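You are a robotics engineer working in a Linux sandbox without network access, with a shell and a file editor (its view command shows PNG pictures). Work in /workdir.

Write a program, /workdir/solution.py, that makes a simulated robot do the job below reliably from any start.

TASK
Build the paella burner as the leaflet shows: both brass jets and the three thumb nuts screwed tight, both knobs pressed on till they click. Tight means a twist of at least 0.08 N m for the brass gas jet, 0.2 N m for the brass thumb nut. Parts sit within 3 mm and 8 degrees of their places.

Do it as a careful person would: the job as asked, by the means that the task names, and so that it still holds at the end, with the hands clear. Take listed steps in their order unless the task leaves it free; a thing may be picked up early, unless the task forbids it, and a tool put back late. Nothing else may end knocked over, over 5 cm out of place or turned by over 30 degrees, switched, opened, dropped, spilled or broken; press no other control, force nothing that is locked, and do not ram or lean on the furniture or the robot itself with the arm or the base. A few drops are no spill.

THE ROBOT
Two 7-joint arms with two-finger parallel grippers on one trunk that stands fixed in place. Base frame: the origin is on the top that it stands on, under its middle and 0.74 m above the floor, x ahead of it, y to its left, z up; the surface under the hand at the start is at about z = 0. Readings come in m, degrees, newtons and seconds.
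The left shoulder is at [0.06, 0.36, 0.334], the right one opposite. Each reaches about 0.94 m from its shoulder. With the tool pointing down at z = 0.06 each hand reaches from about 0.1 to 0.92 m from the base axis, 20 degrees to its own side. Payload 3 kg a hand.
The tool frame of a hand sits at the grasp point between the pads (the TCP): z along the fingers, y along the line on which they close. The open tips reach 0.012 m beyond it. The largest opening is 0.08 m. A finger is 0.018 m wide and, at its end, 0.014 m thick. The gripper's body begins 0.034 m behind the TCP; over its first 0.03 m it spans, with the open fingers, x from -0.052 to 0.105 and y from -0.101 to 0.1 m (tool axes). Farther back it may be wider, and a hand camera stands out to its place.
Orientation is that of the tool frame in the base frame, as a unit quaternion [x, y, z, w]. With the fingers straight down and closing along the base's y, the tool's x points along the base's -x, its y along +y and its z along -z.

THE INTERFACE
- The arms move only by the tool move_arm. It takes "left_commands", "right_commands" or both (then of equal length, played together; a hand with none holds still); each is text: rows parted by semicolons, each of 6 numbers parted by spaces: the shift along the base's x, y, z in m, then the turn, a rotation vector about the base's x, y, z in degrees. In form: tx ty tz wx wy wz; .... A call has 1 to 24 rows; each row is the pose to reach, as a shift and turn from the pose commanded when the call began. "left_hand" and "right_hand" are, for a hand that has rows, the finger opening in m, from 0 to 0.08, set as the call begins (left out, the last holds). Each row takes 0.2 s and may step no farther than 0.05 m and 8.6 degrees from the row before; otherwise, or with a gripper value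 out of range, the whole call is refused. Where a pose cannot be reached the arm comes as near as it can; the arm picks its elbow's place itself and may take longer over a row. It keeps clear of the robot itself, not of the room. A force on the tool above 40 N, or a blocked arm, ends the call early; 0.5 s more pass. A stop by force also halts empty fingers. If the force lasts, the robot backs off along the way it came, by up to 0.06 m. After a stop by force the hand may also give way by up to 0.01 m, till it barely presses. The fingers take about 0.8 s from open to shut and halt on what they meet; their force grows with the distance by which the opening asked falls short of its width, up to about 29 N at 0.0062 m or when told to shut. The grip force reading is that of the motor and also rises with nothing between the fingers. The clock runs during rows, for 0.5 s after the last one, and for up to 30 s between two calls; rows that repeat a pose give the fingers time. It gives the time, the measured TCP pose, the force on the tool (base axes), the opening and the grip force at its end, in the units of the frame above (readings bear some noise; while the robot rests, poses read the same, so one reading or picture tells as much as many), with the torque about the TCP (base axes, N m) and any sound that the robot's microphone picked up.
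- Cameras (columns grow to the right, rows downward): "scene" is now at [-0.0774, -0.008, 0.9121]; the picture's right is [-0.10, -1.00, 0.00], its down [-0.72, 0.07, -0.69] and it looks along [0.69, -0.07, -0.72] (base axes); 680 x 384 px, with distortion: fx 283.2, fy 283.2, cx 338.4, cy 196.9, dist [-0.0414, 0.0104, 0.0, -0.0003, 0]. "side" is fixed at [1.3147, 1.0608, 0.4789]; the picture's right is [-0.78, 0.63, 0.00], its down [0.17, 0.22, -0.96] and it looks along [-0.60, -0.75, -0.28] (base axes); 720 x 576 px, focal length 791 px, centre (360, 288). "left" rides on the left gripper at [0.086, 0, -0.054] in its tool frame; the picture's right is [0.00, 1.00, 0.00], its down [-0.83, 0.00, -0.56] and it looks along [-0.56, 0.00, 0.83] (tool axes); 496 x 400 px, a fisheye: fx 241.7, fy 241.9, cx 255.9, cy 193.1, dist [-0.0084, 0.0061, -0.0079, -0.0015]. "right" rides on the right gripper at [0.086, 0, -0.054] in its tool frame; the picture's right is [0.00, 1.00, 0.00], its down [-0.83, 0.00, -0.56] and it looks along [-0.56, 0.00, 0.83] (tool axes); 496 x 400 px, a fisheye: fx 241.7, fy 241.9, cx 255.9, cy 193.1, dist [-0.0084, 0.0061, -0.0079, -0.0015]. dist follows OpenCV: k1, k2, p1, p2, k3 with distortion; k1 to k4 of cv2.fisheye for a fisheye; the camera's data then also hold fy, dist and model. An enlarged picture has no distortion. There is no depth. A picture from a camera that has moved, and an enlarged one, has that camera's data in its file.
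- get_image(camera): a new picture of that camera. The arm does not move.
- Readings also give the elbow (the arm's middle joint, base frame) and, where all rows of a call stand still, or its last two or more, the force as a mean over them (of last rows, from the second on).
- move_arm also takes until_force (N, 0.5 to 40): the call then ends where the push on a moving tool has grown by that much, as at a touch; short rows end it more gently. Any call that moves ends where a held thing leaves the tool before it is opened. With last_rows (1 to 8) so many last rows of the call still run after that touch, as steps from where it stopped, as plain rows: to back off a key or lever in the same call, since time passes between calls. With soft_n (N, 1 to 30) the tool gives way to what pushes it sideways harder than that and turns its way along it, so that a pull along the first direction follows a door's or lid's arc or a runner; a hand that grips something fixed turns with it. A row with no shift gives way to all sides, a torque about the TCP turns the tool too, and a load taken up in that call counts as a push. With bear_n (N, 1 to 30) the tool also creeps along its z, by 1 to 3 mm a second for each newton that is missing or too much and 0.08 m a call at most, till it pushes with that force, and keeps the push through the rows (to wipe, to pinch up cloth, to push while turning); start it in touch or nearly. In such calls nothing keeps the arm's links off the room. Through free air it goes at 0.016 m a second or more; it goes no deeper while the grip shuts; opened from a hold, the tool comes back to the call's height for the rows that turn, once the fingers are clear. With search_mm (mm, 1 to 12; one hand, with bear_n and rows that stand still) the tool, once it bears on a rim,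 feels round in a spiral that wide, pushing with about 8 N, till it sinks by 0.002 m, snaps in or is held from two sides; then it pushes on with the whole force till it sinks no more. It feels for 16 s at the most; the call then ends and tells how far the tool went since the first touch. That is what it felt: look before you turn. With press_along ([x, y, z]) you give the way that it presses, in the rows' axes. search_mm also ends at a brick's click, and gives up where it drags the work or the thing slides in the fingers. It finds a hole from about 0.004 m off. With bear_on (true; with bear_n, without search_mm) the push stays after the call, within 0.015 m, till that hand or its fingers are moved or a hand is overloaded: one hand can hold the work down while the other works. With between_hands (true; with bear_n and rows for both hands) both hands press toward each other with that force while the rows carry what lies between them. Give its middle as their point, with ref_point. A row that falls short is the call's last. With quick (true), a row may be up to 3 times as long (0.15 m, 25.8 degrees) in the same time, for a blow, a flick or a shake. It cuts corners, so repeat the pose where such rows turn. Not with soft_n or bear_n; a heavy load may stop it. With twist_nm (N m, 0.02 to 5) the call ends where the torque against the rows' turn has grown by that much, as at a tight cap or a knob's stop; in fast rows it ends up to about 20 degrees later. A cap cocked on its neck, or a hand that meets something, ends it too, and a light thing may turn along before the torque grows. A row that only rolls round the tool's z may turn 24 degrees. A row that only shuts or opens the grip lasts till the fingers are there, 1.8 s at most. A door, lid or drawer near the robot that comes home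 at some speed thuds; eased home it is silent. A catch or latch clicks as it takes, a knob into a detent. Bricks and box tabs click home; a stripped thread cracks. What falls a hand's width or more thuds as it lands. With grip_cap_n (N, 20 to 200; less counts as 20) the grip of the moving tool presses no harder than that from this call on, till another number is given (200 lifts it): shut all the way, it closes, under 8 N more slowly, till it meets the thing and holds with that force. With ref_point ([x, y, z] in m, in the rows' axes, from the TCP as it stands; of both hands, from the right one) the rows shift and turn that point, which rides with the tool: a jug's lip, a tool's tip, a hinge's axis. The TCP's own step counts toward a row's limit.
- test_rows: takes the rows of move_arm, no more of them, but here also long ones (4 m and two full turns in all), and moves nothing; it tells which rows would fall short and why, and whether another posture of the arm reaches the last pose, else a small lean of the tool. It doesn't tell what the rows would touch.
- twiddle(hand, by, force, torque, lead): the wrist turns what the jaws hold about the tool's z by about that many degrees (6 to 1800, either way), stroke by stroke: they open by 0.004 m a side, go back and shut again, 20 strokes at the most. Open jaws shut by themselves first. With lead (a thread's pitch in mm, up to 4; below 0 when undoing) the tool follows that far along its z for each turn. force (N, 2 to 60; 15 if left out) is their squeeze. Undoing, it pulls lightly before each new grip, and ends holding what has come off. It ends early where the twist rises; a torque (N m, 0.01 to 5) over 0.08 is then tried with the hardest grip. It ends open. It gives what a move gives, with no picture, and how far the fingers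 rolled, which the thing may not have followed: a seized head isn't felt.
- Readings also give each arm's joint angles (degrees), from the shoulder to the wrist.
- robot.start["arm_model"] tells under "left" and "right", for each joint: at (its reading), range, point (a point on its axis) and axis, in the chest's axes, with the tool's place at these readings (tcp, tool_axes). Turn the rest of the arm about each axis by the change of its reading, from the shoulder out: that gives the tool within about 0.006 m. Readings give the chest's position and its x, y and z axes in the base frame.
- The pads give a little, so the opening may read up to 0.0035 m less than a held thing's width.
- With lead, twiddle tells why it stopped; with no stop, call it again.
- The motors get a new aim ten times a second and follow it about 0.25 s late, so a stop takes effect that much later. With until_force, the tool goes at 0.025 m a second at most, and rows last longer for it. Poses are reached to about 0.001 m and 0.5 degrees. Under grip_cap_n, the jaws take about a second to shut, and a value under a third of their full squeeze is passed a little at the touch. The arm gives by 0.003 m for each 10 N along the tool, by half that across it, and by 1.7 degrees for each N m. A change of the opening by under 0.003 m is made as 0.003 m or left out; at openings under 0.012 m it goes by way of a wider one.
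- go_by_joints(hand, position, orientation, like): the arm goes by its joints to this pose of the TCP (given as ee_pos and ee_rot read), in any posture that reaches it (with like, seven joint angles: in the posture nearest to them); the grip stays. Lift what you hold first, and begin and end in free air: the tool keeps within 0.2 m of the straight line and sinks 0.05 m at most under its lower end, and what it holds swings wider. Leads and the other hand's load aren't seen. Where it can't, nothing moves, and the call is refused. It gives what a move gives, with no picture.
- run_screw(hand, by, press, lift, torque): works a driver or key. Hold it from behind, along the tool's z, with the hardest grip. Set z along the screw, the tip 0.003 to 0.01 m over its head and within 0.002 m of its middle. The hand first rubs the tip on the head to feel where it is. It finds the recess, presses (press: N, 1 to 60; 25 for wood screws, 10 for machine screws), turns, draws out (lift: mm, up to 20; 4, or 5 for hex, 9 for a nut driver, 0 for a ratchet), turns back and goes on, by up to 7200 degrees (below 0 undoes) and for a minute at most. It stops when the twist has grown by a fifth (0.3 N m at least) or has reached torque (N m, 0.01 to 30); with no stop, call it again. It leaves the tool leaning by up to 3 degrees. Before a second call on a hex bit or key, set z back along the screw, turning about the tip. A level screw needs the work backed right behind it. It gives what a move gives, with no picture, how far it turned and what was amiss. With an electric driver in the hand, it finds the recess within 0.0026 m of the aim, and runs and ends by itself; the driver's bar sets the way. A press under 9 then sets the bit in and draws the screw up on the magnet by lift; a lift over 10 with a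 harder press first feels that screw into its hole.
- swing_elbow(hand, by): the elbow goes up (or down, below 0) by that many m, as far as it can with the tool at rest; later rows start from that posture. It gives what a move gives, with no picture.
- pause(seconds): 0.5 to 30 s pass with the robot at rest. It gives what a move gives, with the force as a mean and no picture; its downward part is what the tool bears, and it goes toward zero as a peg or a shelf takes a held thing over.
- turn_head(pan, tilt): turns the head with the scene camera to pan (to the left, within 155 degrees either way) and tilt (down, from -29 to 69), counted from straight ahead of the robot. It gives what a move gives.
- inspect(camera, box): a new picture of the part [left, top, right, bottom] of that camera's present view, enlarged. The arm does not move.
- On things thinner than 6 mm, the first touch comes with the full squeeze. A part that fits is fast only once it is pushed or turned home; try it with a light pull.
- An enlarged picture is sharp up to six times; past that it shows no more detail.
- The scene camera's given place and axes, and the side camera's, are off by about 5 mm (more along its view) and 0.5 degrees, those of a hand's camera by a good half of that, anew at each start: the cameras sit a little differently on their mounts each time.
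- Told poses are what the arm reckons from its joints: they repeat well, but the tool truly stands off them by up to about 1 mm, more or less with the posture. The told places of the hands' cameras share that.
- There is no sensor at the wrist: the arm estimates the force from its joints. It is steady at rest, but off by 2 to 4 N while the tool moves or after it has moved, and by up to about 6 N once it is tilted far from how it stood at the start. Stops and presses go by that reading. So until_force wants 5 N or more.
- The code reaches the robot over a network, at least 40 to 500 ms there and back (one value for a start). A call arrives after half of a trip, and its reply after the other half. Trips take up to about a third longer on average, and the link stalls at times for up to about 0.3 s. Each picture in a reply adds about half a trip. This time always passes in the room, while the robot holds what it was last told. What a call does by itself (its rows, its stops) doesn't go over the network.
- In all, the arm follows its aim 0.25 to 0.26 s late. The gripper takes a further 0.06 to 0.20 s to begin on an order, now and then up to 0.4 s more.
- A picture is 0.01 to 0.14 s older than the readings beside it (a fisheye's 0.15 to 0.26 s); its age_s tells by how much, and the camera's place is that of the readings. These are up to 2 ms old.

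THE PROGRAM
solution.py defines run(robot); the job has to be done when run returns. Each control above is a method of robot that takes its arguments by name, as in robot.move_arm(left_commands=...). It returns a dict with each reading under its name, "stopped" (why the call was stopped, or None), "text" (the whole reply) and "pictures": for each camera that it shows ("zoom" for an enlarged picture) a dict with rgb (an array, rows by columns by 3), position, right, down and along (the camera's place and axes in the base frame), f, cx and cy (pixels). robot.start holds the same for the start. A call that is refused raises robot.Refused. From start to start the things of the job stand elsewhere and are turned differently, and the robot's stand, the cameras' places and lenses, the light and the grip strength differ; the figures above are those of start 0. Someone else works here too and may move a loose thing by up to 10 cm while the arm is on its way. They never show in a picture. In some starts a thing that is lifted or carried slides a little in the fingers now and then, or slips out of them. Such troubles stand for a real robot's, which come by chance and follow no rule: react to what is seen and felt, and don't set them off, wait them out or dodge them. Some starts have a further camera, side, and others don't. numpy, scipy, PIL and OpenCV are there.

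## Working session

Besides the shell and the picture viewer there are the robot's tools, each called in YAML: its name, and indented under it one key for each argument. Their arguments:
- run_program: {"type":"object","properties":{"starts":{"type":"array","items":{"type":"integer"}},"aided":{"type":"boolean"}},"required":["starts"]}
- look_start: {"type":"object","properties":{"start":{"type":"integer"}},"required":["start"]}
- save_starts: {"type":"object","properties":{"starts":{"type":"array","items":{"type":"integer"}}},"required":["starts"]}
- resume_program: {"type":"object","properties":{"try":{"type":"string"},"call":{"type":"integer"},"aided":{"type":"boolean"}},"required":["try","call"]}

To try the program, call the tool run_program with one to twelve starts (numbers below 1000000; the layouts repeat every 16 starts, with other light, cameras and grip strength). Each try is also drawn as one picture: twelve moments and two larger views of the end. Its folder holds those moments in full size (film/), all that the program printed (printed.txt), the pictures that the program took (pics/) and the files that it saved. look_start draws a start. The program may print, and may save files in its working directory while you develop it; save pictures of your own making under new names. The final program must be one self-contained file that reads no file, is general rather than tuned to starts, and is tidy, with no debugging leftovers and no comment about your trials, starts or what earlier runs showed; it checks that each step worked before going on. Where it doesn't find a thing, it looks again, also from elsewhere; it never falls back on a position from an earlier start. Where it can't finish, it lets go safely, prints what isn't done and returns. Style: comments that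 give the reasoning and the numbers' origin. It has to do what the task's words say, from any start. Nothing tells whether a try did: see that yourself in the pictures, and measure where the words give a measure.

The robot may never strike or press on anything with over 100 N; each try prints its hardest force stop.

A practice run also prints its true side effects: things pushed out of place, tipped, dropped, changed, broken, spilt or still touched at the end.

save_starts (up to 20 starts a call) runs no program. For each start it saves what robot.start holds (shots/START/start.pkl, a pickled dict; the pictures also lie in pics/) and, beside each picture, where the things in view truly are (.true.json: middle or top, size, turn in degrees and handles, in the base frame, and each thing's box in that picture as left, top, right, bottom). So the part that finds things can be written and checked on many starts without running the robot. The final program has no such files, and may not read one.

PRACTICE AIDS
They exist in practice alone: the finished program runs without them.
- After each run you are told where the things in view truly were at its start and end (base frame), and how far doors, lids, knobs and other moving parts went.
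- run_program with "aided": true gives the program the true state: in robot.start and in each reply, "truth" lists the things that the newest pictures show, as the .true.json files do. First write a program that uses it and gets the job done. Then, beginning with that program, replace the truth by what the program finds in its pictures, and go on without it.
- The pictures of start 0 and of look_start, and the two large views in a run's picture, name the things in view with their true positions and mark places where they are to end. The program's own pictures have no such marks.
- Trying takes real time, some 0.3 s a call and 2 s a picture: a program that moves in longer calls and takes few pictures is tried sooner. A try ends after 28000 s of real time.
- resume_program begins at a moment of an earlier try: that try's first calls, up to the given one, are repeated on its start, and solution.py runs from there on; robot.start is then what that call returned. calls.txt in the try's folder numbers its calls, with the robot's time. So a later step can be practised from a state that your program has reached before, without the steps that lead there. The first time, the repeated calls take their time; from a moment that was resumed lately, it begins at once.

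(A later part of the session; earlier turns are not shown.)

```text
[806 1363s] parked right [-17.0, 10.1, 0.9, 116.6, 0.1, 53.3, -61.2]
The burner is built.
[806 1363s] real time 2216 cpu 72 views 135

start 11: the program ran to its end; ended at 1682 s after 735 calls; force stops 2, the hardest at 40 N; side effects: none; picture: runs/026_start11/film.png
truly, at the start (base frame, m): paella burner base middle [0.525, -0.075, 0.045], turned 90.0 degrees; air collar middle [0.657, -0.36, 0.022], turned 90.0 degrees; small burner ring middle [0.506, -0.386, 0.019], turned -30.0 degrees; air collar middle [0.657, -0.295, 0.022], turned 90.0 degrees; large burner ring middle [0.506, -0.384, 0.019], turned 30.0 degrees; iron pan rest middle [0.58, 0.188, 0.022], turned 92.0 degrees; wind guard middle [0.521, 0.206, 0.039], turned 92.0 degrees; iron pan rest middle [0.575, 0.31, 0.022], turned 92.0 degrees; wind guard middle [0.466, 0.204, 0.039], turned 92.0 degrees; iron pan rest middle [0.64, 0.19, 0.022], turned 92.0 degrees; wind guard middle [0.411, 0.202, 0.039], turned 92.0 degrees; brass gas jet middle [0.657, -0.475, 0.014], turned 90.0 degrees; red gas knob middle [0.636, 0.279, 0.015], turned 92.0 degrees; brass gas jet middle [0.657, -0.42, 0.014], turned 90.0 degrees; red gas knob middle [0.633, 0.341, 0.015], turned 92.0 degrees; brass thumb nut middle [0.519, 0.337, 0.012], turned 92.0 degrees
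truly, at the end (base frame, m): paella burner base middle [0.524, -0.075, 0.045], turned 90.0 degrees; air collar middle [0.532, -0.095, 0.028], turned -172.0 degrees; small burner ring middle [0.499, -0.076, 0.05], turned -30.0 degrees; air collar middle [0.573, -0.031, 0.028], turned 180.0 degrees; large burner ring middle [0.5, -0.073, 0.05], turned 30.0 degrees; iron pan rest middle [0.669, -0.49, 0.018], turned 21.0 degrees; wind guard middle [0.521, 0.206, 0.039], turned 92.0 degrees; iron pan rest middle [0.544, -0.156, 0.083], turned -60.0 degrees; wind guard middle [0.466, 0.204, 0.039], turned 92.0 degrees; iron pan rest middle [0.543, 0.005, 0.083], turned 60.0 degrees; wind guard middle [0.411, 0.202, 0.039], turned 92.0 degrees; brass gas jet middle [0.532, -0.095, 0.027], turned 80.0 degrees; red gas knob middle [0.636, 0.279, 0.015], turned 92.0 degrees; brass gas jet middle [0.573, -0.031, 0.027], turned -120.0 degrees; red gas knob middle [0.633, 0.341, 0.015], turned 92.0 degrees; brass thumb nut middle [0.519, 0.337, 0.012], turned 92.0 degrees
umb nut [732] (462.73 334.35 4.49) yaw 0.04 lean (0.01 -0.01) q 0.86
[732 1671s]   fit#2019 (0 of 1) measure_loose thumb nut [732] (406.07 332.05 5.27) yaw 0.04 lean (0.00 -0.01) q 0.86
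[732 1671s]   fit#2021 (0 of 1) measure_loose pan rest [732] (485.34 380.71 3.82) yaw -179.85 lean (-0.02 -0.00) q 0.39
[733 1676s] move_arm left {} (629.80 420.10 220.30) yaw -129.07 lean (0.20 -0.16) w 79.8 F [-0.3, -2.1, 1.9] T [0.38, -0.15, -0.25] ['stops so far: 2, the hardest at 40 N']
[734 1676s]   fit#2023 (0 of 1) measure_loose knob [734] (635.72 278.37 2.65) yaw 0.04 lean (-0.02 -0.01) q 0.84
[734 1676s]   fit#2025 (0 of 1) measure_loose knob [734] (633.07 340.56 2.48) yaw 0.04 lean (-0.02 -0.01) q 0.79
[734 1676s]   fit#2027 (0 of 1) measure_loose thumb nut [734] (519.88 336.95 4.94) yaw 0.04 lean (0.01 -0.01) q 0.95
[734 1676s]   fit#2029 (0 of 1) measure_loose thumb nut [734] (462.76 334.16 4.32) yaw 0.04 lean (0.01 -0.01) q 0.9
[734 1676s]   fit#2031 (0 of 1) measure_loose pan rest [734] (503.27 264.75 3.88) yaw 50.14 lean (-0.01 0.01) q 0.33
[734 1676s]   fit#2033 (0 of 1) measure_loose pan rest [734] (475.60 379.84 3.86) yaw -179.55 lean (0.02 0.01) q 0.42
[734 1676s]   fit#2035 (0 of 1) measure_loose pan rest [734] (494.73 380.52 4.01) yaw -179.70 lean (0.01 0.00) q 0.43
[734 1676s]   fit#2037 (0 of 1) measure_loose pan rest [734] (552.56 383.00 3.89) yaw -179.74 lean (0.01 0.01) q 0.42
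[734 1676s]   fit#2039 (0 of 1) measure_loose pan rest [734] (681.23 265.33 3.89) yaw 91.14 lean (-0.01 0.01) q 0.45
[734 1676s]   fit#2041 (0 of 1) measure_loose pan rest [734] (676.27 318.76 4.17) yaw 89.24 lean (0.02 0.01) q 0.33
[734 1676s]   fit#2043 (0 of 1) measure_loose pan rest [734] (474.66 369.48 4.28) yaw 169.72 lean (-0.00 0.00) q 0.35
[734 1676s]   fit#2045 (0 of 1) measure_loose pan rest [734] (681.78 272.30 4.06) yaw -89.93 lean (0.00 -0.01) q 0.33
[734 1676s]   fit#2047 (0 of 1) measure_loose pan rest [734] (539.82 382.52 4.05) yaw -179.73 lean (0.01 0.01) q 0.37
[734 1676s]   fit#2049 (0 of 1) measure_loose pan rest [734] (469.52 374.70 4.17) yaw 10.07 lean (0.00 -0.02) q 0.4
Trying again: no pan rest was found.
[735 1682s] move_arm left {} (619.70 519.60 260.10) yaw -44.92 lean (0.00 0.00) w 79.8 F [0.1, -1.7, 1.0] T [0.23, -0.07, -0.36] ['stops so far: 2, the hardest at 40 N']
[735 1682s] parked left [-124.3, -49.4, 94.2, 112.7, 52.5, 72.4, -94.3]
Not done: 1 x pan rest, 3 x thumb nut, 3 x wind guard, 2 x knob
[735 1682s] real time 2078 cpu 269 views 189

start 12: the program ran to its end; ended at 5422 s after 1948 calls; force stops 10, the hardest at 71 N; side effects: burger press ram is still touched; picture: runs/026_start12/film.png
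truly, at the start (base frame, m): paella burner base middle [0.534, -0.129, 0.045], turned 91.0 degrees; air collar middle [0.657, -0.41, 0.022], turned 90.0 degrees; small burner ring middle [0.506, -0.436, 0.019], turned -30.0 degrees; air collar middle [0.657, -0.345, 0.022], turned 90.0 degrees; large burner ring middle [0.506, -0.433, 0.019], turned 30.0 degrees; iron pan rest middle [0.6, 0.143, 0.022], turned 92.0 degrees; wind guard middle [0.541, 0.162, 0.039], turned 92.0 degrees; iron pan rest middle [0.595, 0.265, 0.022], turned 92.0 degrees; wind guard middle [0.486, 0.16, 0.039], turned 92.0 degrees; iron pan rest middle [0.66, 0.146, 0.022], turned 92.0 degrees; wind guard middle [0.431, 0.157, 0.039], turned 92.0 degrees; brass gas jet middle [0.657, -0.525, 0.014], turned 90.0 degrees; red gas knob middle [0.656, 0.235, 0.015], turned 92.0 degrees; brass gas jet middle [0.657, -0.47, 0.014], turned 90.0 degrees; red gas knob middle [0.654, 0.297, 0.015], turned 92.0 degrees; brass thumb nut middle [0.54, 0.292, 0.012], turned 92.0 degrees
truly, at the end (base frame, m): paella burner base middle [0.534, -0.13, 0.045], turned 91.0 degrees; air collar middle [0.542, -0.15, 0.028], turned -180.0 degrees; small burner ring middle [0.51, -0.131, 0.05], turned -30.0 degrees; air collar middle [0.583, -0.085, 0.028], turned -180.0 degrees; large burner ring middle [0.51, -0.128, 0.05], turned 30.0 degrees; iron pan rest middle [0.414, -0.131, 0.083], turned -179.0 degrees; wind guard middle [0.446, -0.026, 0.045], turned 31.0 degrees; iron pan rest middle [0.552, -0.049, 0.083], turned 60.0 degrees; wind guard middle [0.425, 0.158, 0.023], turned 98.0 degrees; iron pan rest middle [0.554, -0.21, 0.083], turned -59.0 degrees; wind guard middle [0.628, -0.128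, 0.045], turned -90.0 degrees; brass gas jet middle [0.541, -0.149, 0.027], turned 90.0 degrees; red gas knob middle [0.656, 0.235, 0.015], turned 92.0 degrees; brass gas jet middle [0.582, -0.085, 0.027], turned -120.0 degrees; red gas knob middle [0.654, 0.297, 0.015], turned 92.0 degrees; brass thumb nut middle [0.567, -0.024, 0.085], turned 124.0 degrees
1941] (496.73 65.71 3.96) yaw 75.07 lean (0.06 0.03) q 0.45
[1941 5402s]   fit#7780 (0 of 1) measure_loose wind guard [1941] (380.68 150.85 4.19) yaw -169.47 lean (-0.04 0.01) q 0.31
[1941 5402s]   fit#7782 (0 of 1) measure_loose wind guard [1941] (375.42 229.62 3.92) yaw -164.63 lean (-0.01 -0.00) q 0.32
[1941 5402s]   fit#7784 (0 of 1) measure_loose wind guard [1941] (374.85 192.53 4.11) yaw -174.40 lean (0.03 0.06) q 0.34
[1941 5402s]   fit#7786 (0 of 1) measure_loose knob [1941] (629.37 290.81 4.92) yaw 0.18 lean (-0.00 0.02) q 0.49
[1942 5410s] move_arm left {} (630.00 200.90 220.00) yaw -15.17 lean (-0.42 -0.52) w 80.1 F [0.6, -0.7, 2.2] T [0.0, 0.16, -0.04] ['stops so far: 10, the hardest at 71 N']
[1943 5410s]   fit#7788 (0 of 1) measure_loose knob [1943] (654.44 295.87 3.61) yaw 0.18 lean (0.01 -0.05) q 0.74
[1943 5410s]   fit#7790 (0 of 1) measure_loose knob [1943] (656.80 233.84 3.56) yaw 0.18 lean (-0.01 -0.05) q 0.75
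[1943 5410s]   fit#7792 (0 of 1) measure_loose knob [1943] (645.81 228.29 4.15) yaw 0.18 lean (0.00 0.01) q 0.39
[1943 5410s]   fit#7794 (0 of 1) measure_loose knob [1943] (643.66 289.77 4.28) yaw 0.18 lean (0.00 0.01) q 0.33
[1943 5410s] pick wind guard left seat 2 merit 8.4 (411.11 51.79 68.08) yaw -149.93 lean (0.05 0.02) -> (440.08 -247.35 74.00) yaw -29.82 lean (0.00 0.00)
[1944 5415s] move_arm left {'left_hand': 0.011} (411.00 52.90 130.10) yaw -149.73 lean (-0.42 0.24) w 11.5 F [0.2, -0.8, 1.7] T [0.1, 0.11, -0.21] ['stops so far: 10, the hardest at 71 N']
[1945 5417s] move_arm left {'until_force': 12} (410.80 52.50 103.40) yaw -149.51 lean (-0.42 0.24) w 11.5 F [0.4, -0.6, 2.2] T [0.01, -0.05, 0.11] ['stops so far: 10, the hardest at 71 N']
[1946 5417s]   fit#7797 (1 of 5) measure_loose wind guard [1946] (410.85 49.64 5.90) yaw 120.58 lean (0.06 -0.01) q 0.18
[1946 5417s]   fit#7801 measure_loose/pick/fetch wind guard [1946] (409.50 48.39 5.97) yaw 121.86 lean (0.08 -0.02) q 0.18
Trying again: the wind guard is no longer where it was seen.
[1947 5418s] move_arm left {} (410.70 53.00 130.00) yaw -149.51 lean (-0.42 0.24) w 11.5 F [0.8, -1.4, 2.3] T [0.19, -0.1, 0.0] ['stops so far: 10, the hardest at 71 N']
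[1948 5422s] move_arm left {} (620.90 517.80 259.00) yaw -45.18 lean (0.75 0.31) w 11.5 F [0.7, -8.7, -0.3] T [0.88, 0.1, -0.44] ['stops so far: 10, the hardest at 71 N']
[1948 5422s] parked left [-8.9, 10.4, -6.9, 116.4, 0.6, 53.3, -61.2]
Not done: 1 x wind guard, 2 x knob
[1948 5422s] real time 8083 cpu 2484 views 604

start 13: the program ran to its end; ended at 1359 s after 789 calls; force stops 1, the hardest at 40 N; side effects: none; picture: runs/026_start13/film.png
truly, at the start (base frame, m): paella burner base middle [0.521, 0.024, 0.045], turned 88.0 degrees; air collar middle [0.657, -0.26, 0.022], turned 90.0 degrees; small burner ring middle [0.506, -0.286, 0.019], turned -30.0 degrees; air collar middle [0.657, -0.195, 0.022], turned 90.0 degrees; large burner ring middle [0.506, -0.284, 0.019], turned 30.0 degrees; iron pan rest middle [0.597, 0.276, 0.022], turned 90.0 degrees; wind guard middle [0.539, 0.297, 0.039], turned 90.0 degrees; iron pan rest middle [0.597, 0.398, 0.022], turned 90.0 degrees; wind guard middle [0.484, 0.297, 0.039], turned 90.0 degrees; iron pan rest middle [0.657, 0.276, 0.022], turned 90.0 degrees; wind guard middle [0.429, 0.297, 0.039], turned 90.0 degrees; brass gas jet middle [0.657, -0.375, 0.014], turned 90.0 degrees; red gas knob middle [0.657, 0.365, 0.015], turned 90.0 degrees; brass gas jet middle [0.657, -0.32, 0.014], turned 90.0 degrees; red gas knob middle [0.657, 0.427, 0.015], turned 90.0 degrees; brass thumb nut middle [0.543, 0.427, 0.012], turned 90.0 degrees
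truly, at the end (base frame, m): paella burner base middle [0.521, 0.023, 0.045], turned 88.0 degrees; air collar middle [0.571, 0.066, 0.028], turned 180.0 degrees; small burner ring middle [0.497, 0.023, 0.05], turned -32.0 degrees; air collar middle [0.528, 0.003, 0.028], turned 92.0 degrees; large burner ring middle [0.496, 0.026, 0.05], turned 29.0 degrees; iron pan rest middle [0.401, 0.026, 0.083], turned 179.0 degrees; wind guard middle [0.615, 0.021, 0.045], turned -92.0 degrees; iron pan rest middle [0.542, 0.103, 0.083], turned 58.0 degrees; wind guard middle [0.436, 0.13, 0.045], turned 28.0 degrees; iron pan rest middle [0.538, -0.057, 0.083], turned -61.0 degrees; wind guard middle [0.43, -0.079, 0.045], turned 149.0 degrees; brass gas jet middle [0.528, 0.003, 0.027], turned 80.0 degrees; red gas knob middle [0.668, 0.054, 0.047], turned 71.0 degrees; brass gas jet middle [0.571, 0.066, 0.027], turned 160.0 degrees; red gas knob middle [0.667, -0.016, 0.047], turned 30.0 degrees; brass thumb nut middle [0.557, 0.128, 0.085], turned 145.0 degrees
9s]   fit#403 (0 of 1) secure knob [777, 778] (667.98 54.41 37.53) yaw -21.39 lean (-0.27 -0.27) q 0.87
check knob gap 1.6 misfit 0.2 q 0.87
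[779 1341s] move_arm left {'left_hand': 0.0} (668.10 54.20 88.90) yaw -21.20 lean (0.00 0.00) w 0.0 F [-0.1, -0.7, 0.1] T [0.1, -0.07, -0.28] ['stops so far: 1, the hardest at 40 N']
[780 1342s] move_arm left {} (668.40 53.80 74.30) yaw -21.20 lean (0.02 0.11) w 0.0 F [0.9, -0.3, 1.0] T [0.05, 0.01, -0.01] ['stops so far: 1, the hardest at 40 N']
[781 1346s] move_arm left {'until_force': 20} (668.40 54.00 70.40) yaw -21.20 lean (0.13 0.09) w 0.0 F [0.0, 0.0, 2.6] T [-0.09, 0.03, -0.06] ['stops so far: 1, the hardest at 40 N', "stopped in row 15 (left hand): the force on the tool changed by as much as was asked; the commanded pose now lies on the row's line, as far along as the tool got"]
[782 1347s] move_arm left {} (667.70 54.10 74.00) yaw -21.20 lean (0.00 0.00) w 0.0 F [0.8, -0.5, 0.1] T [0.14, 0.11, -0.22] ['stops so far: 1, the hardest at 40 N']
[783 1351s] move_arm left {'until_force': 30} (667.60 54.00 69.10) yaw -21.20 lean (0.02 0.11) w 0.0 F [-0.2, 0.6, 2.1] T [0.02, -0.03, 0.03] ['heard: snap', 'stops so far: 1, the hardest at 40 N', "stopped in row 17 (left hand): the force on the tool changed by as much as was asked; the commanded pose now lies on the row's line, as far along as the tool got"]
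[784 1352s] move_arm left {} (668.10 54.20 83.40) yaw -21.20 lean (0.02 0.11) w 0.0 F [-1.1, 0.2, 0.2] T [0.04, -0.16, -0.22] ['stops so far: 1, the hardest at 40 N']
[784 1352s] == checkpoint secure
[785 1354s] move_arm left {'left_hand': 0.0385} (668.40 54.00 88.90) yaw -21.20 lean (0.00 0.00) w 37.9 F [-0.1, -0.3, 0.1] T [0.1, -0.06, -0.28] ['stops so far: 1, the hardest at 40 N']
[787 1354s]   fit#404 measure_base/secure/advance base [786, 787] (493.43 23.63 -0.34) yaw -1.41 lean (-0.00 0.01) q 0.88
[787 1354s]   fit#405 (0 of 1) secure knob [786, 787] (668.14 54.19 36.32) yaw -21.41 lean (-0.33 -0.16) q 0.87
check knob gap 0.3 misfit 0.2 q 0.87
[788 1356s] move_arm left {} (667.80 54.50 130.10) yaw -21.20 lean (0.11 -0.02) w 37.9 F [-0.8, 0.2, 0.4] T [0.05, -0.28, -0.21] ['stops so far: 1, the hardest at 40 N']
[789 1358s] move_arm left {} (619.90 520.50 260.30) yaw -44.77 lean (-0.11 0.04) w 37.9 F [0.9, 0.1, -0.4] T [-0.08, -0.14, -0.05] ['stops so far: 1, the hardest at 40 N']
[789 1358s] parked left [0.2, 10.7, -16.8, 116.4, 4.0, 53.4, -63.6]
The burner is built.
[789 1358s] real time 2187 cpu 67 views 131

start 14: the program ran to its end; ended at 1411 s after 772 calls; force stops 0; side effects: none; picture: runs/026_start14/film.png
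truly, at the start (base frame, m): paella burner base middle [0.529, -0.077, 0.045], turned 92.0 degrees; air collar middle [0.657, -0.36, 0.022], turned 90.0 degrees; small burner ring middle [0.506, -0.386, 0.019], turned -30.0 degrees; air collar middle [0.657, -0.295, 0.022], turned 90.0 degrees; large burner ring middle [0.506, -0.384, 0.019], turned 30.0 degrees; iron pan rest middle [0.581, 0.197, 0.022], turned 93.0 degrees; wind guard middle [0.522, 0.215, 0.039], turned 93.0 degrees; iron pan rest middle [0.574, 0.319, 0.022], turned 93.0 degrees; wind guard middle [0.467, 0.212, 0.039], turned 93.0 degrees; iron pan rest middle [0.641, 0.2, 0.022], turned 93.0 degrees; wind guard middle [0.412, 0.208, 0.039], turned 93.0 degrees; brass gas jet middle [0.657, -0.475, 0.014], turned 90.0 degrees; red gas knob middle [0.636, 0.289, 0.015], turned 93.0 degrees; brass gas jet middle [0.657, -0.42, 0.014], turned 90.0 degrees; red gas knob middle [0.633, 0.351, 0.015], turned 93.0 degrees; brass thumb nut middle [0.519, 0.345, 0.012], turned 93.0 degrees
truly, at the end (base frame, m): paella burner base middle [0.528, -0.077, 0.045], turned 92.0 degrees; air collar middle [0.537, -0.096, 0.028], turned 176.0 degrees; small burner ring middle [0.504, -0.079, 0.05], turned -28.0 degrees; air collar middle [0.576, -0.031, 0.028], turned 180.0 degrees; large burner ring middle [0.504, -0.076, 0.05], turned 32.0 degrees; iron pan rest middle [0.408, -0.08, 0.083], turned -178.0 degrees; wind guard middle [0.622, -0.074, 0.045], turned -88.0 degrees; iron pan rest middle [0.545, 0.004, 0.083], turned 62.0 degrees; wind guard middle [0.444, -0.184, 0.045], turned 152.0 degrees; iron pan rest middle [0.551, -0.156, 0.083], turned -58.0 degrees; wind guard middle [0.438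, 0.025, 0.045], turned 32.0 degrees; brass gas jet middle [0.537, -0.096, 0.027], turned 81.0 degrees; red gas knob middle [0.676, -0.107, 0.047], turned 83.0 degrees; brass gas jet middle [0.576, -0.031, 0.027], turned -120.0 degrees; red gas knob middle [0.674, -0.037, 0.047], turned 73.0 degrees; brass thumb nut middle [0.559, 0.03, 0.085], turned 133.0 degrees
 lean (-0.04 -0.06) q 0.78
[746 1364s]   fit#420 measure_loose/pick/fetch knob [746] (633.05 351.36 3.56) yaw 2.04 lean (-0.14 -0.23) q 0.78
[746 1364s]   fit#421 (0 of 1) measure_loose knob [743, 746] (632.89 351.36 3.83) yaw 2.04 lean (-0.00 -0.18) q 0.76
[746 1364s]   fit#422 measure_loose/pick/fetch knob [743, 746] (632.84 351.34 3.88) yaw 2.04 lean (-0.10 -0.39) q 0.77
[750 1372s] picked w 30.8 (-0.11 0.04 -18.22) yaw -0.03 lean (0.13 0.07) q [3.0, 33.2, -1.9, 121.1, 3.2, 25.2, 0.6] grip 22.8
[750 1372s] == checkpoint held
[755 1380s]   fit#423 (0 of 1) measure_held knob [754, 755] (-0.06 0.24 -18.61) yaw -0.03 lean (-0.06 0.49) q 0.83
[755 1380s]   fit#424 measure_base/line_up/insert/advance base [754, 755] (501.39 -77.54 -0.32) yaw 2.04 lean (-0.01 0.01) q 0.94
[757 1386s] move_arm left {'until_force': 6} (674.30 -37.10 55.70) yaw -18.06 lean (-0.11 -0.68) w 30.8 F [0.8, 0.0, 1.7] T [0.12, 0.05, 0.0] ["stopped in row 12 (left hand): the force on the tool changed by as much as was asked; the commanded pose now lies on the row's line, as far along as the tool got"]
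gap 1.0544687482749566 [ 0.43 -0.53]
[758 1387s] == checkpoint secure
[761 1389s]   fit#425 measure_base/secure/advance base [760, 761] (501.52 -77.27 -0.36) yaw 1.95 lean (-0.01 0.01) q 0.93
[761 1389s]   fit#426 (0 of 1) secure knob [760, 761] (674.11 -36.56 37.78) yaw -18.05 lean (-0.29 -0.41) q 0.82
check knob gap 1.8 misfit 0.4 q 0.82
[764 1397s] move_arm left {'until_force': 20} (674.30 -36.90 70.80) yaw -18.06 lean (-0.15 -0.21) w 0.0 F [2.0, 1.3, 3.1] T [0.07, 0.34, 0.13] ["stopped in row 16 (left hand): the force on the tool changed by as much as was asked; the commanded pose now lies on the row's line, as far along as the tool got"]
[766 1402s] move_arm left {'until_force': 30} (674.00 -36.70 69.50) yaw -18.17 lean (0.00 0.00) w 0.0 F [0.4, 3.5, 2.7] T [-0.11, 0.19, 0.14] ['heard: snap', "stopped in row 18 (left hand): the force on the tool changed by as much as was asked; the commanded pose now lies on the row's line, as far along as the tool got"]
[767 1404s] == checkpoint secure
[770 1405s]   fit#427 measure_base/secure/advance base [769, 770] (501.48 -77.49 -0.34) yaw 1.96 lean (-0.01 0.01) q 0.88
[770 1405s]   fit#428 (0 of 4) secure knob [769, 770] (673.98 -36.57 36.43) yaw -18.04 lean (-0.30 -0.45) q 0.79
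check knob gap 0.4 misfit 0.4 q 0.79
[772 1411s] parked left [-13.4, 10.1, -2.7, 116.7, 0.7, 53.1, -61.2]
The burner is built.
[772 1411s] real time 2212 cpu 65 views 129

start 15: the program ran to its end; ended at 1324 s after 791 calls; force stops 0; side effects: none; picture: runs/026_start15/film.png
truly, at the start (base frame, m): paella burner base middle [0.554, -0.078, 0.045], turned 89.0 degrees; air collar middle [0.657, -0.36, 0.022], turned 90.0 degrees; small burner ring middle [0.506, -0.386, 0.019], turned -30.0 degrees; air collar middle [0.657, -0.295, 0.022], turned 90.0 degrees; large burner ring middle [0.506, -0.383, 0.019], turned 30.0 degrees; iron pan rest middle [0.589, 0.194, 0.022], turned 91.0 degrees; wind guard middle [0.531, 0.214, 0.039], turned 91.0 degrees; iron pan rest middle [0.588, 0.316, 0.022], turned 91.0 degrees; wind guard middle [0.476, 0.213, 0.039], turned 91.0 degrees; iron pan rest middle [0.649, 0.195, 0.022], turned 91.0 degrees; wind guard middle [0.421, 0.213, 0.039], turned 91.0 degrees; brass gas jet middle [0.657, -0.475, 0.014], turned 90.0 degrees; red gas knob middle [0.648, 0.284, 0.015], turned 91.0 degrees; brass gas jet middle [0.657, -0.42, 0.014], turned 90.0 degrees; red gas knob middle [0.647, 0.346, 0.015], turned 91.0 degrees; brass thumb nut middle [0.533, 0.344, 0.012], turned 91.0 degrees
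truly, at the end (base frame, m): paella burner base middle [0.553, -0.078, 0.045], turned 89.0 degrees; air collar middle [0.56, -0.098, 0.028], turned 180.0 degrees; small burner ring middle [0.529, -0.079, 0.05], turned -31.0 degrees; air collar middle [0.603, -0.035, 0.028], turned 180.0 degrees; large burner ring middle [0.529, -0.076, 0.05], turned 29.0 degrees; iron pan rest middle [0.434, -0.077, 0.083], turned 179.0 degrees; wind guard middle [0.648, -0.081, 0.045], turned -91.0 degrees; iron pan rest middle [0.574, 0.002, 0.083], turned 59.0 degrees; wind guard middle [0.464, -0.181, 0.045], turned 149.0 degrees; iron pan rest middle [0.571, -0.159, 0.083], turned -61.0 degrees; wind guard middle [0.468, 0.028, 0.045], turned 29.0 degrees; brass gas jet middle [0.56, -0.098, 0.027], turned 82.0 degrees; red gas knob middle [0.701, -0.046, 0.047], turned 100.0 degrees; brass gas jet middle [0.603, -0.035, 0.027], turned -120.0 degrees; red gas knob middle [0.699, -0.116, 0.047], turned 41.0 degrees; brass thumb nut middle [0.589, 0.027, 0.085], turned 132.0 degrees
0.8
[764 1283s]   fit#433 measure_loose/pick/fetch knob [764] (495.58 232.21 3.94) yaw -21.07 lean (0.20 -0.24) q 0.83
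[764 1283s]   fit#434 (0 of 1) measure_loose knob [761, 764] (495.82 232.52 3.49) yaw -21.07 lean (0.16 -0.04) q 0.78
[764 1283s]   fit#435 measure_loose/pick/fetch knob [761, 764] (495.72 232.38 3.68) yaw -21.07 lean (0.20 -0.20) q 0.8
[768 1289s] picked w 29.2 (0.43 0.01 -17.72) yaw -70.10 lean (0.02 -0.18) q [43.0, 57.3, 14.3, 76.1, -16.1, 48.5, 12.7] grip 33.7
[768 1289s] == checkpoint held
[774 1297s]   fit#436 (0 of 1) measure_held knob [773, 774] (0.39 0.06 -17.36) yaw -70.10 lean (-0.17 -0.30) q 0.84
[774 1297s]   fit#437 measure_base/line_up/insert/advance base [773, 774] (525.72 -78.22 -0.25) yaw -1.01 lean (0.02 0.01) q 0.96
[776 1302s] move_arm right {'until_force': 6} (699.50 -116.30 54.80) yaw 18.76 lean (-0.04 0.23) w 29.2 F [-1.1, 0.1, 0.3] T [-0.18, -0.18, 0.04] ["stopped in row 11 (right hand): the force on the tool changed by as much as was asked; the commanded pose now lies on the row's line, as far along as the tool got"]
gap 1.318651213522834 [0.66 0.21]
[777 1304s] == checkpoint secure
[780 1305s]   fit#438 measure_base/secure/advance base [779, 780] (525.61 -78.31 -0.07) yaw -0.90 lean (-0.00 0.00) q 0.9
[780 1305s]   fit#439 (0 of 1) secure knob [779, 780] (699.27 -116.28 37.86) yaw -50.90 lean (-0.33 -0.36) q 0.87
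check knob gap 1.5 misfit 0.3 q 0.87
[783 1312s] move_arm right {'until_force': 20} (699.90 -115.80 70.80) yaw 19.23 lean (-0.02 0.11) w 0.0 F [-1.2, 0.8, 0.8] T [-0.16, -0.19, -0.12] ["stopped in row 16 (right hand): the force on the tool changed by as much as was asked; the commanded pose now lies on the row's line, as far along as the tool got"]
[785 1317s] move_arm right {'until_force': 30} (699.90 -115.50 69.60) yaw 19.34 lean (-0.02 0.11) w 0.0 F [-0.5, 1.9, -1.2] T [-0.3, -0.26, 0.03] ['heard: snap', "stopped in row 19 (right hand): the force on the tool changed by as much as was asked; the commanded pose now lies on the row's line, as far along as the tool got"]
[786 1318s] == checkpoint secure
[789 1320s]   fit#440 measure_base/secure/advance base [788, 789] (525.29 -78.44 0.18) yaw -0.91 lean (-0.01 -0.01) q 0.91
[789 1320s]   fit#441 (0 of 1) secure knob [788, 789] (699.12 -116.58 36.44) yaw -50.91 lean (-0.43 -0.42) q 0.87
check knob gap -0.2 misfit 0.6 q 0.87
[791 1324s] parked right [-17.0, 10.2, 1.0, 116.6, 0.0, 53.0, -61.1]
The burner is built.
[791 1324s] real time 2133 cpu 71 views 132

start 16: the program ran to its end; ended at 1394 s after 775 calls; force stops 0; side effects: none; picture: runs/026_start16/film.png
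truly, at the start (base frame, m): paella burner base middle [0.536, 0.034, 0.045], turned 90.0 degrees; air collar middle [0.657, -0.26, 0.022], turned 90.0 degrees; small burner ring middle [0.506, -0.286, 0.019], turned -30.0 degrees; air collar middle [0.657, -0.195, 0.022], turned 90.0 degrees; large burner ring middle [0.506, -0.283, 0.019], turned 30.0 degrees; iron pan rest middle [0.575, 0.285, 0.022], turned 89.0 degrees; wind guard middle [0.517, 0.307, 0.039], turned 89.0 degrees; iron pan rest middle [0.577, 0.407, 0.022], turned 89.0 degrees; wind guard middle [0.462, 0.308, 0.039], turned 89.0 degrees; iron pan rest middle [0.635, 0.285, 0.022], turned 89.0 degrees; wind guard middle [0.407, 0.309, 0.039], turned 89.0 degrees; brass gas jet middle [0.657, -0.375, 0.014], turned 90.0 degrees; red gas knob middle [0.637, 0.373, 0.015], turned 89.0 degrees; brass gas jet middle [0.657, -0.32, 0.014], turned 90.0 degrees; red gas knob middle [0.638, 0.435, 0.015], turned 89.0 degrees; brass thumb nut middle [0.524, 0.437, 0.012], turned 89.0 degrees
truly, at the end (base frame, m): paella burner base middle [0.534, 0.034, 0.045], turned 90.0 degrees; air collar middle [0.584, 0.078, 0.028], turned 179.0 degrees; small burner ring middle [0.511, 0.032, 0.05], turned -30.0 degrees; air collar middle [0.543, 0.013, 0.028], turned 90.0 degrees; large burner ring middle [0.51, 0.034, 0.05], turned 30.0 degrees; iron pan rest middle [0.415, 0.034, 0.083], turned 180.0 degrees; wind guard middle [0.629, 0.033, 0.045], turned -90.0 degrees; iron pan rest middle [0.555, 0.114, 0.083], turned 60.0 degrees; wind guard middle [0.448, 0.138, 0.045], turned 30.0 degrees; iron pan rest middle [0.554, -0.047, 0.083], turned -60.0 degrees; wind guard middle [0.447, -0.071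, 0.045], turned 150.0 degrees; brass gas jet middle [0.542, 0.014, 0.027], turned 80.0 degrees; red gas knob middle [0.682, 0.068, 0.047], turned 70.0 degrees; brass gas jet middle [0.584, 0.077, 0.027], turned 160.0 degrees; red gas knob middle [0.681, -0.002, 0.047], turned 30.0 degrees; brass thumb nut middle [0.569, 0.139, 0.085], turned -95.0 degrees
sure_loose knob [746] (638.10 373.21 1.08) yaw 0.11 lean (-0.01 -0.04) q 0.79
[746 1342s] pick knob left seat 1 merit 8.8 (638.16 373.23 18.83) yaw 0.11 lean (-0.01 -0.08) -> (681.31 67.64 53.90) yaw -19.95 lean (0.01 0.02)
[749 1350s]   fit#416 (0 of 1) measure_loose knob [749] (637.53 373.04 3.04) yaw 0.11 lean (-0.02 -0.23) q 0.81
[749 1350s]   fit#417 measure_loose/pick/fetch knob [749] (637.21 373.06 3.34) yaw 0.11 lean (-0.13 -0.34) q 0.85
[749 1350s]   fit#418 (0 of 1) measure_loose knob [746, 749] (637.40 373.04 3.18) yaw 0.11 lean (-0.04 -0.27) q 0.79
[749 1350s]   fit#419 measure_loose/pick/fetch knob [746, 749] (637.28 373.06 3.26) yaw 0.12 lean (-0.15 -0.35) q 0.83
[753 1357s] picked w 30.6 (-0.40 0.06 -18.54) yaw -0.23 lean (0.19 0.22) q [2.5, 33.8, -3.5, 120.1, 5.2, 25.7, -4.7] grip 34.0
[753 1357s] == checkpoint held
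[758 1365s]   fit#420 (0 of 1) measure_held knob [757, 758] (-0.24 0.16 -17.74) yaw -0.23 lean (0.22 0.48) q 0.84
[758 1365s]   fit#421 measure_base/line_up/insert/advance base [757, 758] (507.35 32.71 -0.28) yaw 0.02 lean (-0.00 0.01) q 0.94
gap 0.6767716570443696 [ 0.59 -0.44]
[761 1372s] == checkpoint secure
[764 1374s]   fit#422 measure_base/secure/advance base [763, 764] (507.56 32.83 -0.54) yaw -0.00 lean (-0.01 0.02) q 0.89
[764 1374s]   fit#423 (0 of 1) secure knob [763, 764] (681.44 67.57 37.29) yaw -20.00 lean (-0.32 -0.35) q 0.86
check knob gap 1.5 misfit 0.3 q 0.86
[767 1381s] move_arm left {'until_force': 20} (682.10 67.80 70.60) yaw -20.15 lean (-0.13 -0.09) w 0.0 F [0.5, 0.1, 3.4] T [-0.13, 0.22, -0.01] ["stopped in row 16 (left hand): the force on the tool changed by as much as was asked; the commanded pose now lies on the row's line, as far along as the tool got"]
[769 1387s] move_arm left {'until_force': 30} (681.40 67.80 69.30) yaw -20.15 lean (-0.13 -0.09) w 0.0 F [1.0, -0.6, 3.4] T [0.02, 0.25, -0.03] ['heard: snap', "stopped in row 19 (left hand): the force on the tool changed by as much as was asked; the commanded pose now lies on the row's line, as far along as the tool got"]
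[770 1388s] == checkpoint secure
[773 1389s]   fit#424 measure_base/secure/advance base [772, 773] (507.15 32.45 0.04) yaw 0.07 lean (0.00 -0.00) q 0.84
[773 1389s]   fit#425 (0 of 1) secure knob [772, 773] (681.42 67.75 36.30) yaw -19.93 lean (-0.34 -0.38) q 0.86
check knob gap -0.1 misfit 0.4 q 0.86
[775 1394s] parked left [-12.6, 10.3, -3.5, 116.5, 0.7, 53.3, -61.6]
The burner is built.
[775 1394s] real time 2177 cpu 66 views 129

start 17: the program ran to its end; ended at 1580 s after 766 calls; force stops 0; side effects: none; picture: runs/026_start17/film.png
truly, at the start (base frame, m): paella burner base middle [0.525, -0.075, 0.045], turned 90.0 degrees; air collar middle [0.657, -0.36, 0.022], turned 90.0 degrees; small burner ring middle [0.506, -0.386, 0.019], turned -30.0 degrees; air collar middle [0.657, -0.295, 0.022], turned 90.0 degrees; large burner ring middle [0.506, -0.384, 0.019], turned 30.0 degrees; iron pan rest middle [0.599, 0.178, 0.022], turned 90.0 degrees; wind guard middle [0.541, 0.199, 0.039], turned 90.0 degrees; iron pan rest middle [0.599, 0.3, 0.022], turned 90.0 degrees; wind guard middle [0.486, 0.199, 0.039], turned 90.0 degrees; iron pan rest middle [0.659, 0.178, 0.022], turned 90.0 degrees; wind guard middle [0.431, 0.199, 0.039], turned 90.0 degrees; brass gas jet middle [0.657, -0.475, 0.014], turned 90.0 degrees; red gas knob middle [0.659, 0.267, 0.015], turned 90.0 degrees; brass gas jet middle [0.657, -0.42, 0.014], turned 90.0 degrees; red gas knob middle [0.659, 0.329, 0.015], turned 90.0 degrees; brass thumb nut middle [0.545, 0.329, 0.012], turned 90.0 degrees
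truly, at the end (base frame, m): paella burner base middle [0.525, -0.075, 0.045], turned 90.0 degrees; air collar middle [0.533, -0.095, 0.028], turned -180.0 degrees; small burner ring middle [0.5, -0.077, 0.05], turned -30.0 degrees; air collar middle [0.574, -0.031, 0.028], turned -180.0 degrees; large burner ring middle [0.5, -0.074, 0.05], turned 30.0 degrees; iron pan rest middle [0.405, -0.075, 0.083], turned 180.0 degrees; wind guard middle [0.619, -0.076, 0.045], turned -90.0 degrees; iron pan rest middle [0.544, 0.005, 0.083], turned 60.0 degrees; wind guard middle [0.437, -0.18, 0.045], turned 150.0 degrees; iron pan rest middle [0.544, -0.155, 0.083], turned -60.0 degrees; wind guard middle [0.438, 0.03, 0.045], turned 30.0 degrees; brass gas jet middle [0.532, -0.095, 0.027], turned 80.0 degrees; red gas knob middle [0.672, -0.111, 0.047], turned 80.0 degrees; brass gas jet middle [0.574, -0.031, 0.027], turned -120.0 degrees; red gas knob middle [0.672, -0.041, 0.047], turned 69.0 degrees; brass thumb nut middle [0.559, 0.03, 0.085], turned 132.0 degrees
sure_loose knob [736] (660.61 329.27 1.16) yaw 0.43 lean (0.00 -0.04) q 0.78
[736 1517s] pick knob left seat 1 merit 8.8 (660.66 329.26 18.93) yaw 0.43 lean (0.00 -0.08) -> (671.41 -40.08 54.45) yaw -19.83 lean (0.01 0.00)
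[739 1526s]   fit#390 (0 of 5) measure_loose knob [739] (659.70 328.73 3.79) yaw 0.43 lean (-0.02 -0.13) q 0.78
[739 1526s]   fit#395 measure_loose/pick/fetch knob [739] (659.53 328.73 3.92) yaw 0.44 lean (-0.11 -0.29) q 0.78
[739 1526s]   fit#396 (0 of 1) measure_loose knob [736, 739] (659.58 328.73 3.93) yaw 0.44 lean (-0.04 -0.16) q 0.75
[739 1526s]   fit#397 measure_loose/pick/fetch knob [736, 739] (659.58 328.72 3.86) yaw 0.44 lean (-0.18 -0.25) q 0.75
[743 1534s] picked w 30.7 (0.05 -0.09 -18.24) yaw -0.14 lean (-0.29 -0.13) q [21.4, 38.3, -17.7, 113.8, 21.3, 30.8, -10.5] grip 30.9
[743 1534s] == checkpoint held
[749 1544s]   fit#398 (0 of 1) measure_held knob [748, 749] (0.11 0.18 -17.84) yaw -0.14 lean (-0.14 -0.01) q 0.82
[749 1544s]   fit#399 measure_base/line_up/insert/advance base [748, 749] (497.39 -75.60 0.10) yaw 0.17 lean (0.00 -0.00) q 0.94
gap 1.0452633158852578 [ 0.79 -0.23]
[752 1553s] == checkpoint secure
[755 1555s]   fit#400 measure_base/secure/advance base [754, 755] (497.95 -75.58 0.02) yaw 0.15 lean (0.00 0.00) q 0.87
[755 1555s]   fit#401 (0 of 1) secure knob [754, 755] (671.44 -40.31 38.09) yaw -19.85 lean (-0.17 -0.58) q 0.8
check knob gap 1.7 misfit 0.7 q 0.80
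[758 1564s] move_arm left {'until_force': 20} (672.70 -40.00 71.20) yaw -20.04 lean (0.00 0.00) w 0.0 F [0.9, -1.6, 4.6] T [0.19, -0.03, 0.0] ["stopped in row 16 (left hand): the force on the tool changed by as much as was asked; the commanded pose now lies on the row's line, as far along as the tool got"]
[760 1570s] move_arm left {'until_force': 30} (672.80 -39.80 70.10) yaw -20.04 lean (0.00 0.00) w 0.0 F [1.1, -1.6, 3.3] T [0.32, -0.06, 0.0] ['heard: snap', "stopped in row 19 (left hand): the force on the tool changed by as much as was asked; the commanded pose now lies on the row's line, as far along as the tool got"]
[761 1571s] == checkpoint secure
[764 1573s]   fit#402 measure_base/secure/advance base [763, 764] (497.91 -75.48 -0.26) yaw 0.16 lean (-0.00 0.01) q 0.89
[764 1573s]   fit#403 (0 of 1) secure knob [763, 764] (671.64 -40.13 36.33) yaw -19.84 lean (-0.25 -0.47) q 0.8
check knob gap 0.2 misfit 0.4 q 0.80
[766 1580s] parked left [8.9, 11.4, -25.8, 116.2, 6.5, 53.6, -65.2]
The burner is built.
[766 1580s] real time 2408 cpu 64 views 129
```

```bash
cd /workdir; for s in 6 7 8 9 10 11 12 13 14 15 16 17; do echo "=== $s"; grep -A1 -E 'Trying again' runs/026_start$s/printed.txt | grep -v '^--' | sed 's/; the commanded.*//; s/Trying again: //; s/== checkpoint RECOVER//; s/the force on the tool changed by as much as was asked/felt/' | paste - - | cut -c1-150 | head -12; grep -c search_mm runs/026_start$s/printed.txt; done
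```

```text
=== 6
the fingers closed to 0.0 mm on the knob.	[754 1397s] 
1
=== 7
no hand can get a pan rest to its place.	[390 676s] 
1
=== 8
1
=== 9
the left hand was stopped: stopped in row 18 (left hand): felt	[355 562s] 
the left hand was stopped: stopped in row 18 (left hand): felt	[362 584s] 
the left hand was stopped: stopped in row 18 (left hand): felt	[369 606s] 
the left hand was stopped: stopped in row 18 (left hand): felt	[376 628s] 
the left hand was stopped: stopped in row 18 (left hand): felt	[383 649s] 
the left hand was stopped: stopped in row 18 (left hand): felt	[390 671s] 
the left hand was stopped: stopped in row 18 (left hand): felt	[397 693s] 
the left hand was stopped: stopped in row 18 (left hand): felt	[404 717s] 
the left hand was stopped: stopped in row 18 (left hand): felt	[413 746s] move_arm left {'until_force': 12} (601.20 179.30 78.10) yaw -179.31 lean (-0
0
=== 10
the right hand was stopped: stopped in row 4 (right hand): the held thing left the tool	[245 379s] 
1
=== 11
the pan rest is no longer where it was seen.	[325 617s] 
the right hand was stopped: stopped in row 3 (right hand): the held thing left the tool	[381 741s] 
the right hand was stopped: stopped in row 4 (right hand): the held thing left the tool	[438 872s] 
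no pan rest was found.	[494 1016s] 
no hand can get a pan rest to its place.	[529 1107s] 
no hand can get a pan rest to its place.	[536 1132s] 
the left hand was stopped: stopped in row 12 (left hand): the force on the tool passed its limit at 40 N (the readings are from after the stop)	[546 1
no pan rest was found.	[608 1338s] 
no hand can get a pan rest to its place.	[615 1359s] 
no pan rest was found.	[675 1517s] 
no pan rest was found.	[735 1682s] move_arm left {} (619.70 519.60 260.10) yaw -44.92 lean (0.00 0.00) w 79.8 F [0.1, -1.7, 1.0] T [0.23, -0.07, -0.36
0
=== 12
the left hand was stopped: stopped in row 8 (left hand): the force on the tool passed its limit at 71 N (the readings are from after the stop)	[33 85s
the right hand was stopped: stopped in row 4 (right hand): the held thing left the tool	[376 594s] 
the pan rest is no longer where it was seen.	[405 654s] 
the left hand was stopped: stopped in row 3 (left hand): the held thing left the tool	[707 1185s] 
the left hand was stopped: stopped in row 7 (left hand): the force on the tool passed its limit at 40 N (the readings are from after the stop)	[740 12
the left hand was stopped: stopped in row 8 (left hand): the force on the tool passed its limit at 52 N (the readings are from after the stop)	[831 15
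the left hand was stopped: stopped in row 8 (left hand): the force on the tool passed its limit at 49 N (the readings are from after the stop)	[925 18
the wind guard is no longer where it was seen.	[1082 2434s] 
the left hand was stopped: stopped in row 8 (left hand): the force on the tool passed its limit at 50 N (the readings are from after the stop)	[1111 2
the left hand was stopped: stopped in row 8 (left hand): the force on the tool passed its limit at 40 N (the readings are from after the stop)	[1139 2
the left hand was stopped: stopped in row 8 (left hand): the force on the tool passed its limit at 40 N (the readings are from after the stop)	[1323 3
no wind guard was found.	[1450 3659s] 
1
=== 13
the fingers closed to 0.0 mm on the thumb nut.	[500 848s] 
0
=== 14
1
=== 15
0
=== 16
1
=== 17
0
```

```bash
cd /workdir; grep -h -E 'passed its limit' runs/026_start1[123]/printed.txt | grep -v Trying | cut -c1-170; grep -n -B3 -A2 'passed its limit' runs/026_start12/printed.txt | grep -v fit# | head -12 | cut -c1-250; sed -n 28,36p runs/026_start12/calls.txt | cut -c1-250; ls runs/026_start12/film shots/12 shots/12/pics
```

```text
[158 308s] move_arm right {'until_force': 6} (573.80 -31.40 36.40) yaw 109.95 lean (0.00 0.00) w 14.1 F [-0.4, 1.0, 1.7] T [-0.13, 0.03, 0.04] ['stops so far: 1, the hard
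[546 1168s] move_arm left {} (139.00 71.60 202.70) yaw -122.51 lean (0.85 0.60) w 80.2 F [0.4, -1.4, 1.7] T [0.28, 0.09, -0.36] ['stops so far: 2, the hardest at 40 N', '
[33 85s] move_arm left {} (618.80 514.30 260.20) yaw -44.92 lean (0.00 0.00) w 80.1 F [1.3, -0.6, 0.5] T [0.09, 0.07, -0.03] ['stops so far: 1, the hardest at 71 N', 'sto
[740 1288s] move_arm left {} (620.60 505.30 254.30) yaw -36.98 lean (-0.58 -0.29) w 79.4 F [2.2, -2.6, -0.3] T [0.43, 0.18, -0.22] ['stops so far: 2, the hardest at 71 N'
[831 1572s] move_arm left {} (619.50 513.00 260.00) yaw -44.52 lean (-0.26 -0.02) w 79.4 F [2.2, -1.1, -0.7] T [0.27, 0.14, -0.08] ['stops so far: 3, the hardest at 71 N'
[925 1883s] move_arm left {} (619.70 512.70 259.50) yaw -44.31 lean (-0.30 -0.13) w 79.4 F [1.6, -3.6, 0.0] T [0.2, 0.25, 0.02] ['stops so far: 4, the hardest at 71 N', '
[1111 2522s] move_arm left {} (619.70 512.30 259.30) yaw -44.16 lean (-0.17 -0.42) w 80.1 F [0.3, -2.6, 0.9] T [0.28, 0.02, 0.03] ['stops so far: 5, the hardest at 71 N',
[1139 2618s] move_arm left {} (620.70 515.30 259.60) yaw -45.18 lean (-0.21 0.09) w 80.1 F [0.6, -1.8, 0.8] T [0.12, -0.11, -0.21] ['stops so far: 6, the hardest at 71 N'
[1323 3211s] move_arm left {} (619.80 515.00 260.40) yaw -45.18 lean (0.04 0.11) w 80.1 F [2.3, -1.1, 0.1] T [0.05, 0.32, -0.21] ['stops so far: 7, the hardest at 71 N', 
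[1645 4371s] move_arm left {} (618.80 516.60 260.30) yaw -46.16 lean (0.03 0.36) w 80.1 F [1.4, -2.7, 0.7] T [0.39, 0.05, 0.06] ['stops so far: 8, the hardest at 71 N', '
[1775 4850s] move_arm left {} (621.30 517.20 260.30) yaw -45.90 lean (-0.17 0.19) w 80.1 F [-0.5, -4.6, 1.7] T [0.61, -0.09, -0.28] ['stops so far: 9, the hardest at 71 N
[1814 4980s] move_arm left {} (620.80 508.70 255.10) yaw -39.73 lean (-0.07 0.15) w 80.1 F [-0.1, -1.9, 1.6] T [0.09, -0.06, -0.17] ['stops so far: 10, the hardest at 71 
[752 1299s] move_arm left {'until_force': 39} (666.40 -15.70 69.20) yaw -31.32 lean (0.03 0.11) w 0.0 F [-1.9, 1.4, 5.3] T [0.07, -0.02, -0.04] ['heard: snap', 'stops so 
60-[32 71s] == checkpoint fetch jet
61:[33 85s] move_arm left {} (618.80 514.30 260.20) yaw -44.92 lean (0.00 0.00) w 80.1 F [1.3, -0.6, 0.5] T [0.09, 0.07, -0.03] ['stops so far: 1, the hardest at 71 N', 'stopped in row 8 (left hand): the force on the tool passed its limit at 71 N (th
62:Trying again: the left hand was stopped: stopped in row 8 (left hand): the force on the tool passed its limit at 71 N (the readings are from after the stop); the commanded pose is now the measured one.
63-[33 85s] == checkpoint RECOVER
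64-[33 85s] parked left [-4.6, 10.0, -11.2, 117.1, 2.4, 53.2, -61.9]
--
1108:[740 1288s] move_arm left {} (620.60 505.30 254.30) yaw -36.98 lean (-0.58 -0.29) w 79.4 F [2.2, -2.6, -0.3] T [0.43, 0.18, -0.22] ['stops so far: 2, the hardest at 71 N', 'stopped in row 7 (left hand): the force on the tool passed its limit at 
1109:Trying again: the left hand was stopped: stopped in row 7 (left hand): the force on the tool passed its limit at 40 N (the readings are from after the stop); the commanded pose is now the measured one.
1110-[740 1288s] == checkpoint RECOVER
1111-[741 1289s] move_arm left {} (620.40 518.10 259.80) yaw -45.54 lean (0.86 0.26) w 79.4 F [2.1, -7.6, -1.8] T [0.71, 0.15, -0.41] ['stops so far: 2, the hardest at 71 N']
--
1385:[831 1572s] move_arm left {} (619.50 513.00 260.00) yaw -44.52 lean (-0.26 -0.02) w 79.4 F [2.2, -1.1, -0.7] T [0.27, 0.14, -0.08] ['stops so far: 3, the hardest at 71 N', 'stopped in row 8 (left hand): the force on the tool passed its limit at 
28 63.3 s inspect
29 65.0 s swing_elbow
30 70.0 s move_arm
31 71.3 s move_arm
32 71.4 s inspect
33 84.9 s move_arm
34 88.1 s move_arm
35 88.2 s inspect
36 91.9 s move_arm
runs/026_start12/film:
00_0s.png
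01_107s.png
02_271s.png
03_523s.png
04_889s.png
05_1359s.png
06_1865s.png
07_2837s.png
08_3315s.png
09_3873s.png
10_4774s.png
11_5422s.png

shots/12:
pics
start.pkl

shots/12/pics:
000_left.json
000_left.png
000_left.true.json
000_right.json
000_right.png
000_right.true.json
000_scene.json
000_scene.png
000_scene.true.json
000_side.json
000_side.png
000_side.true.json
```

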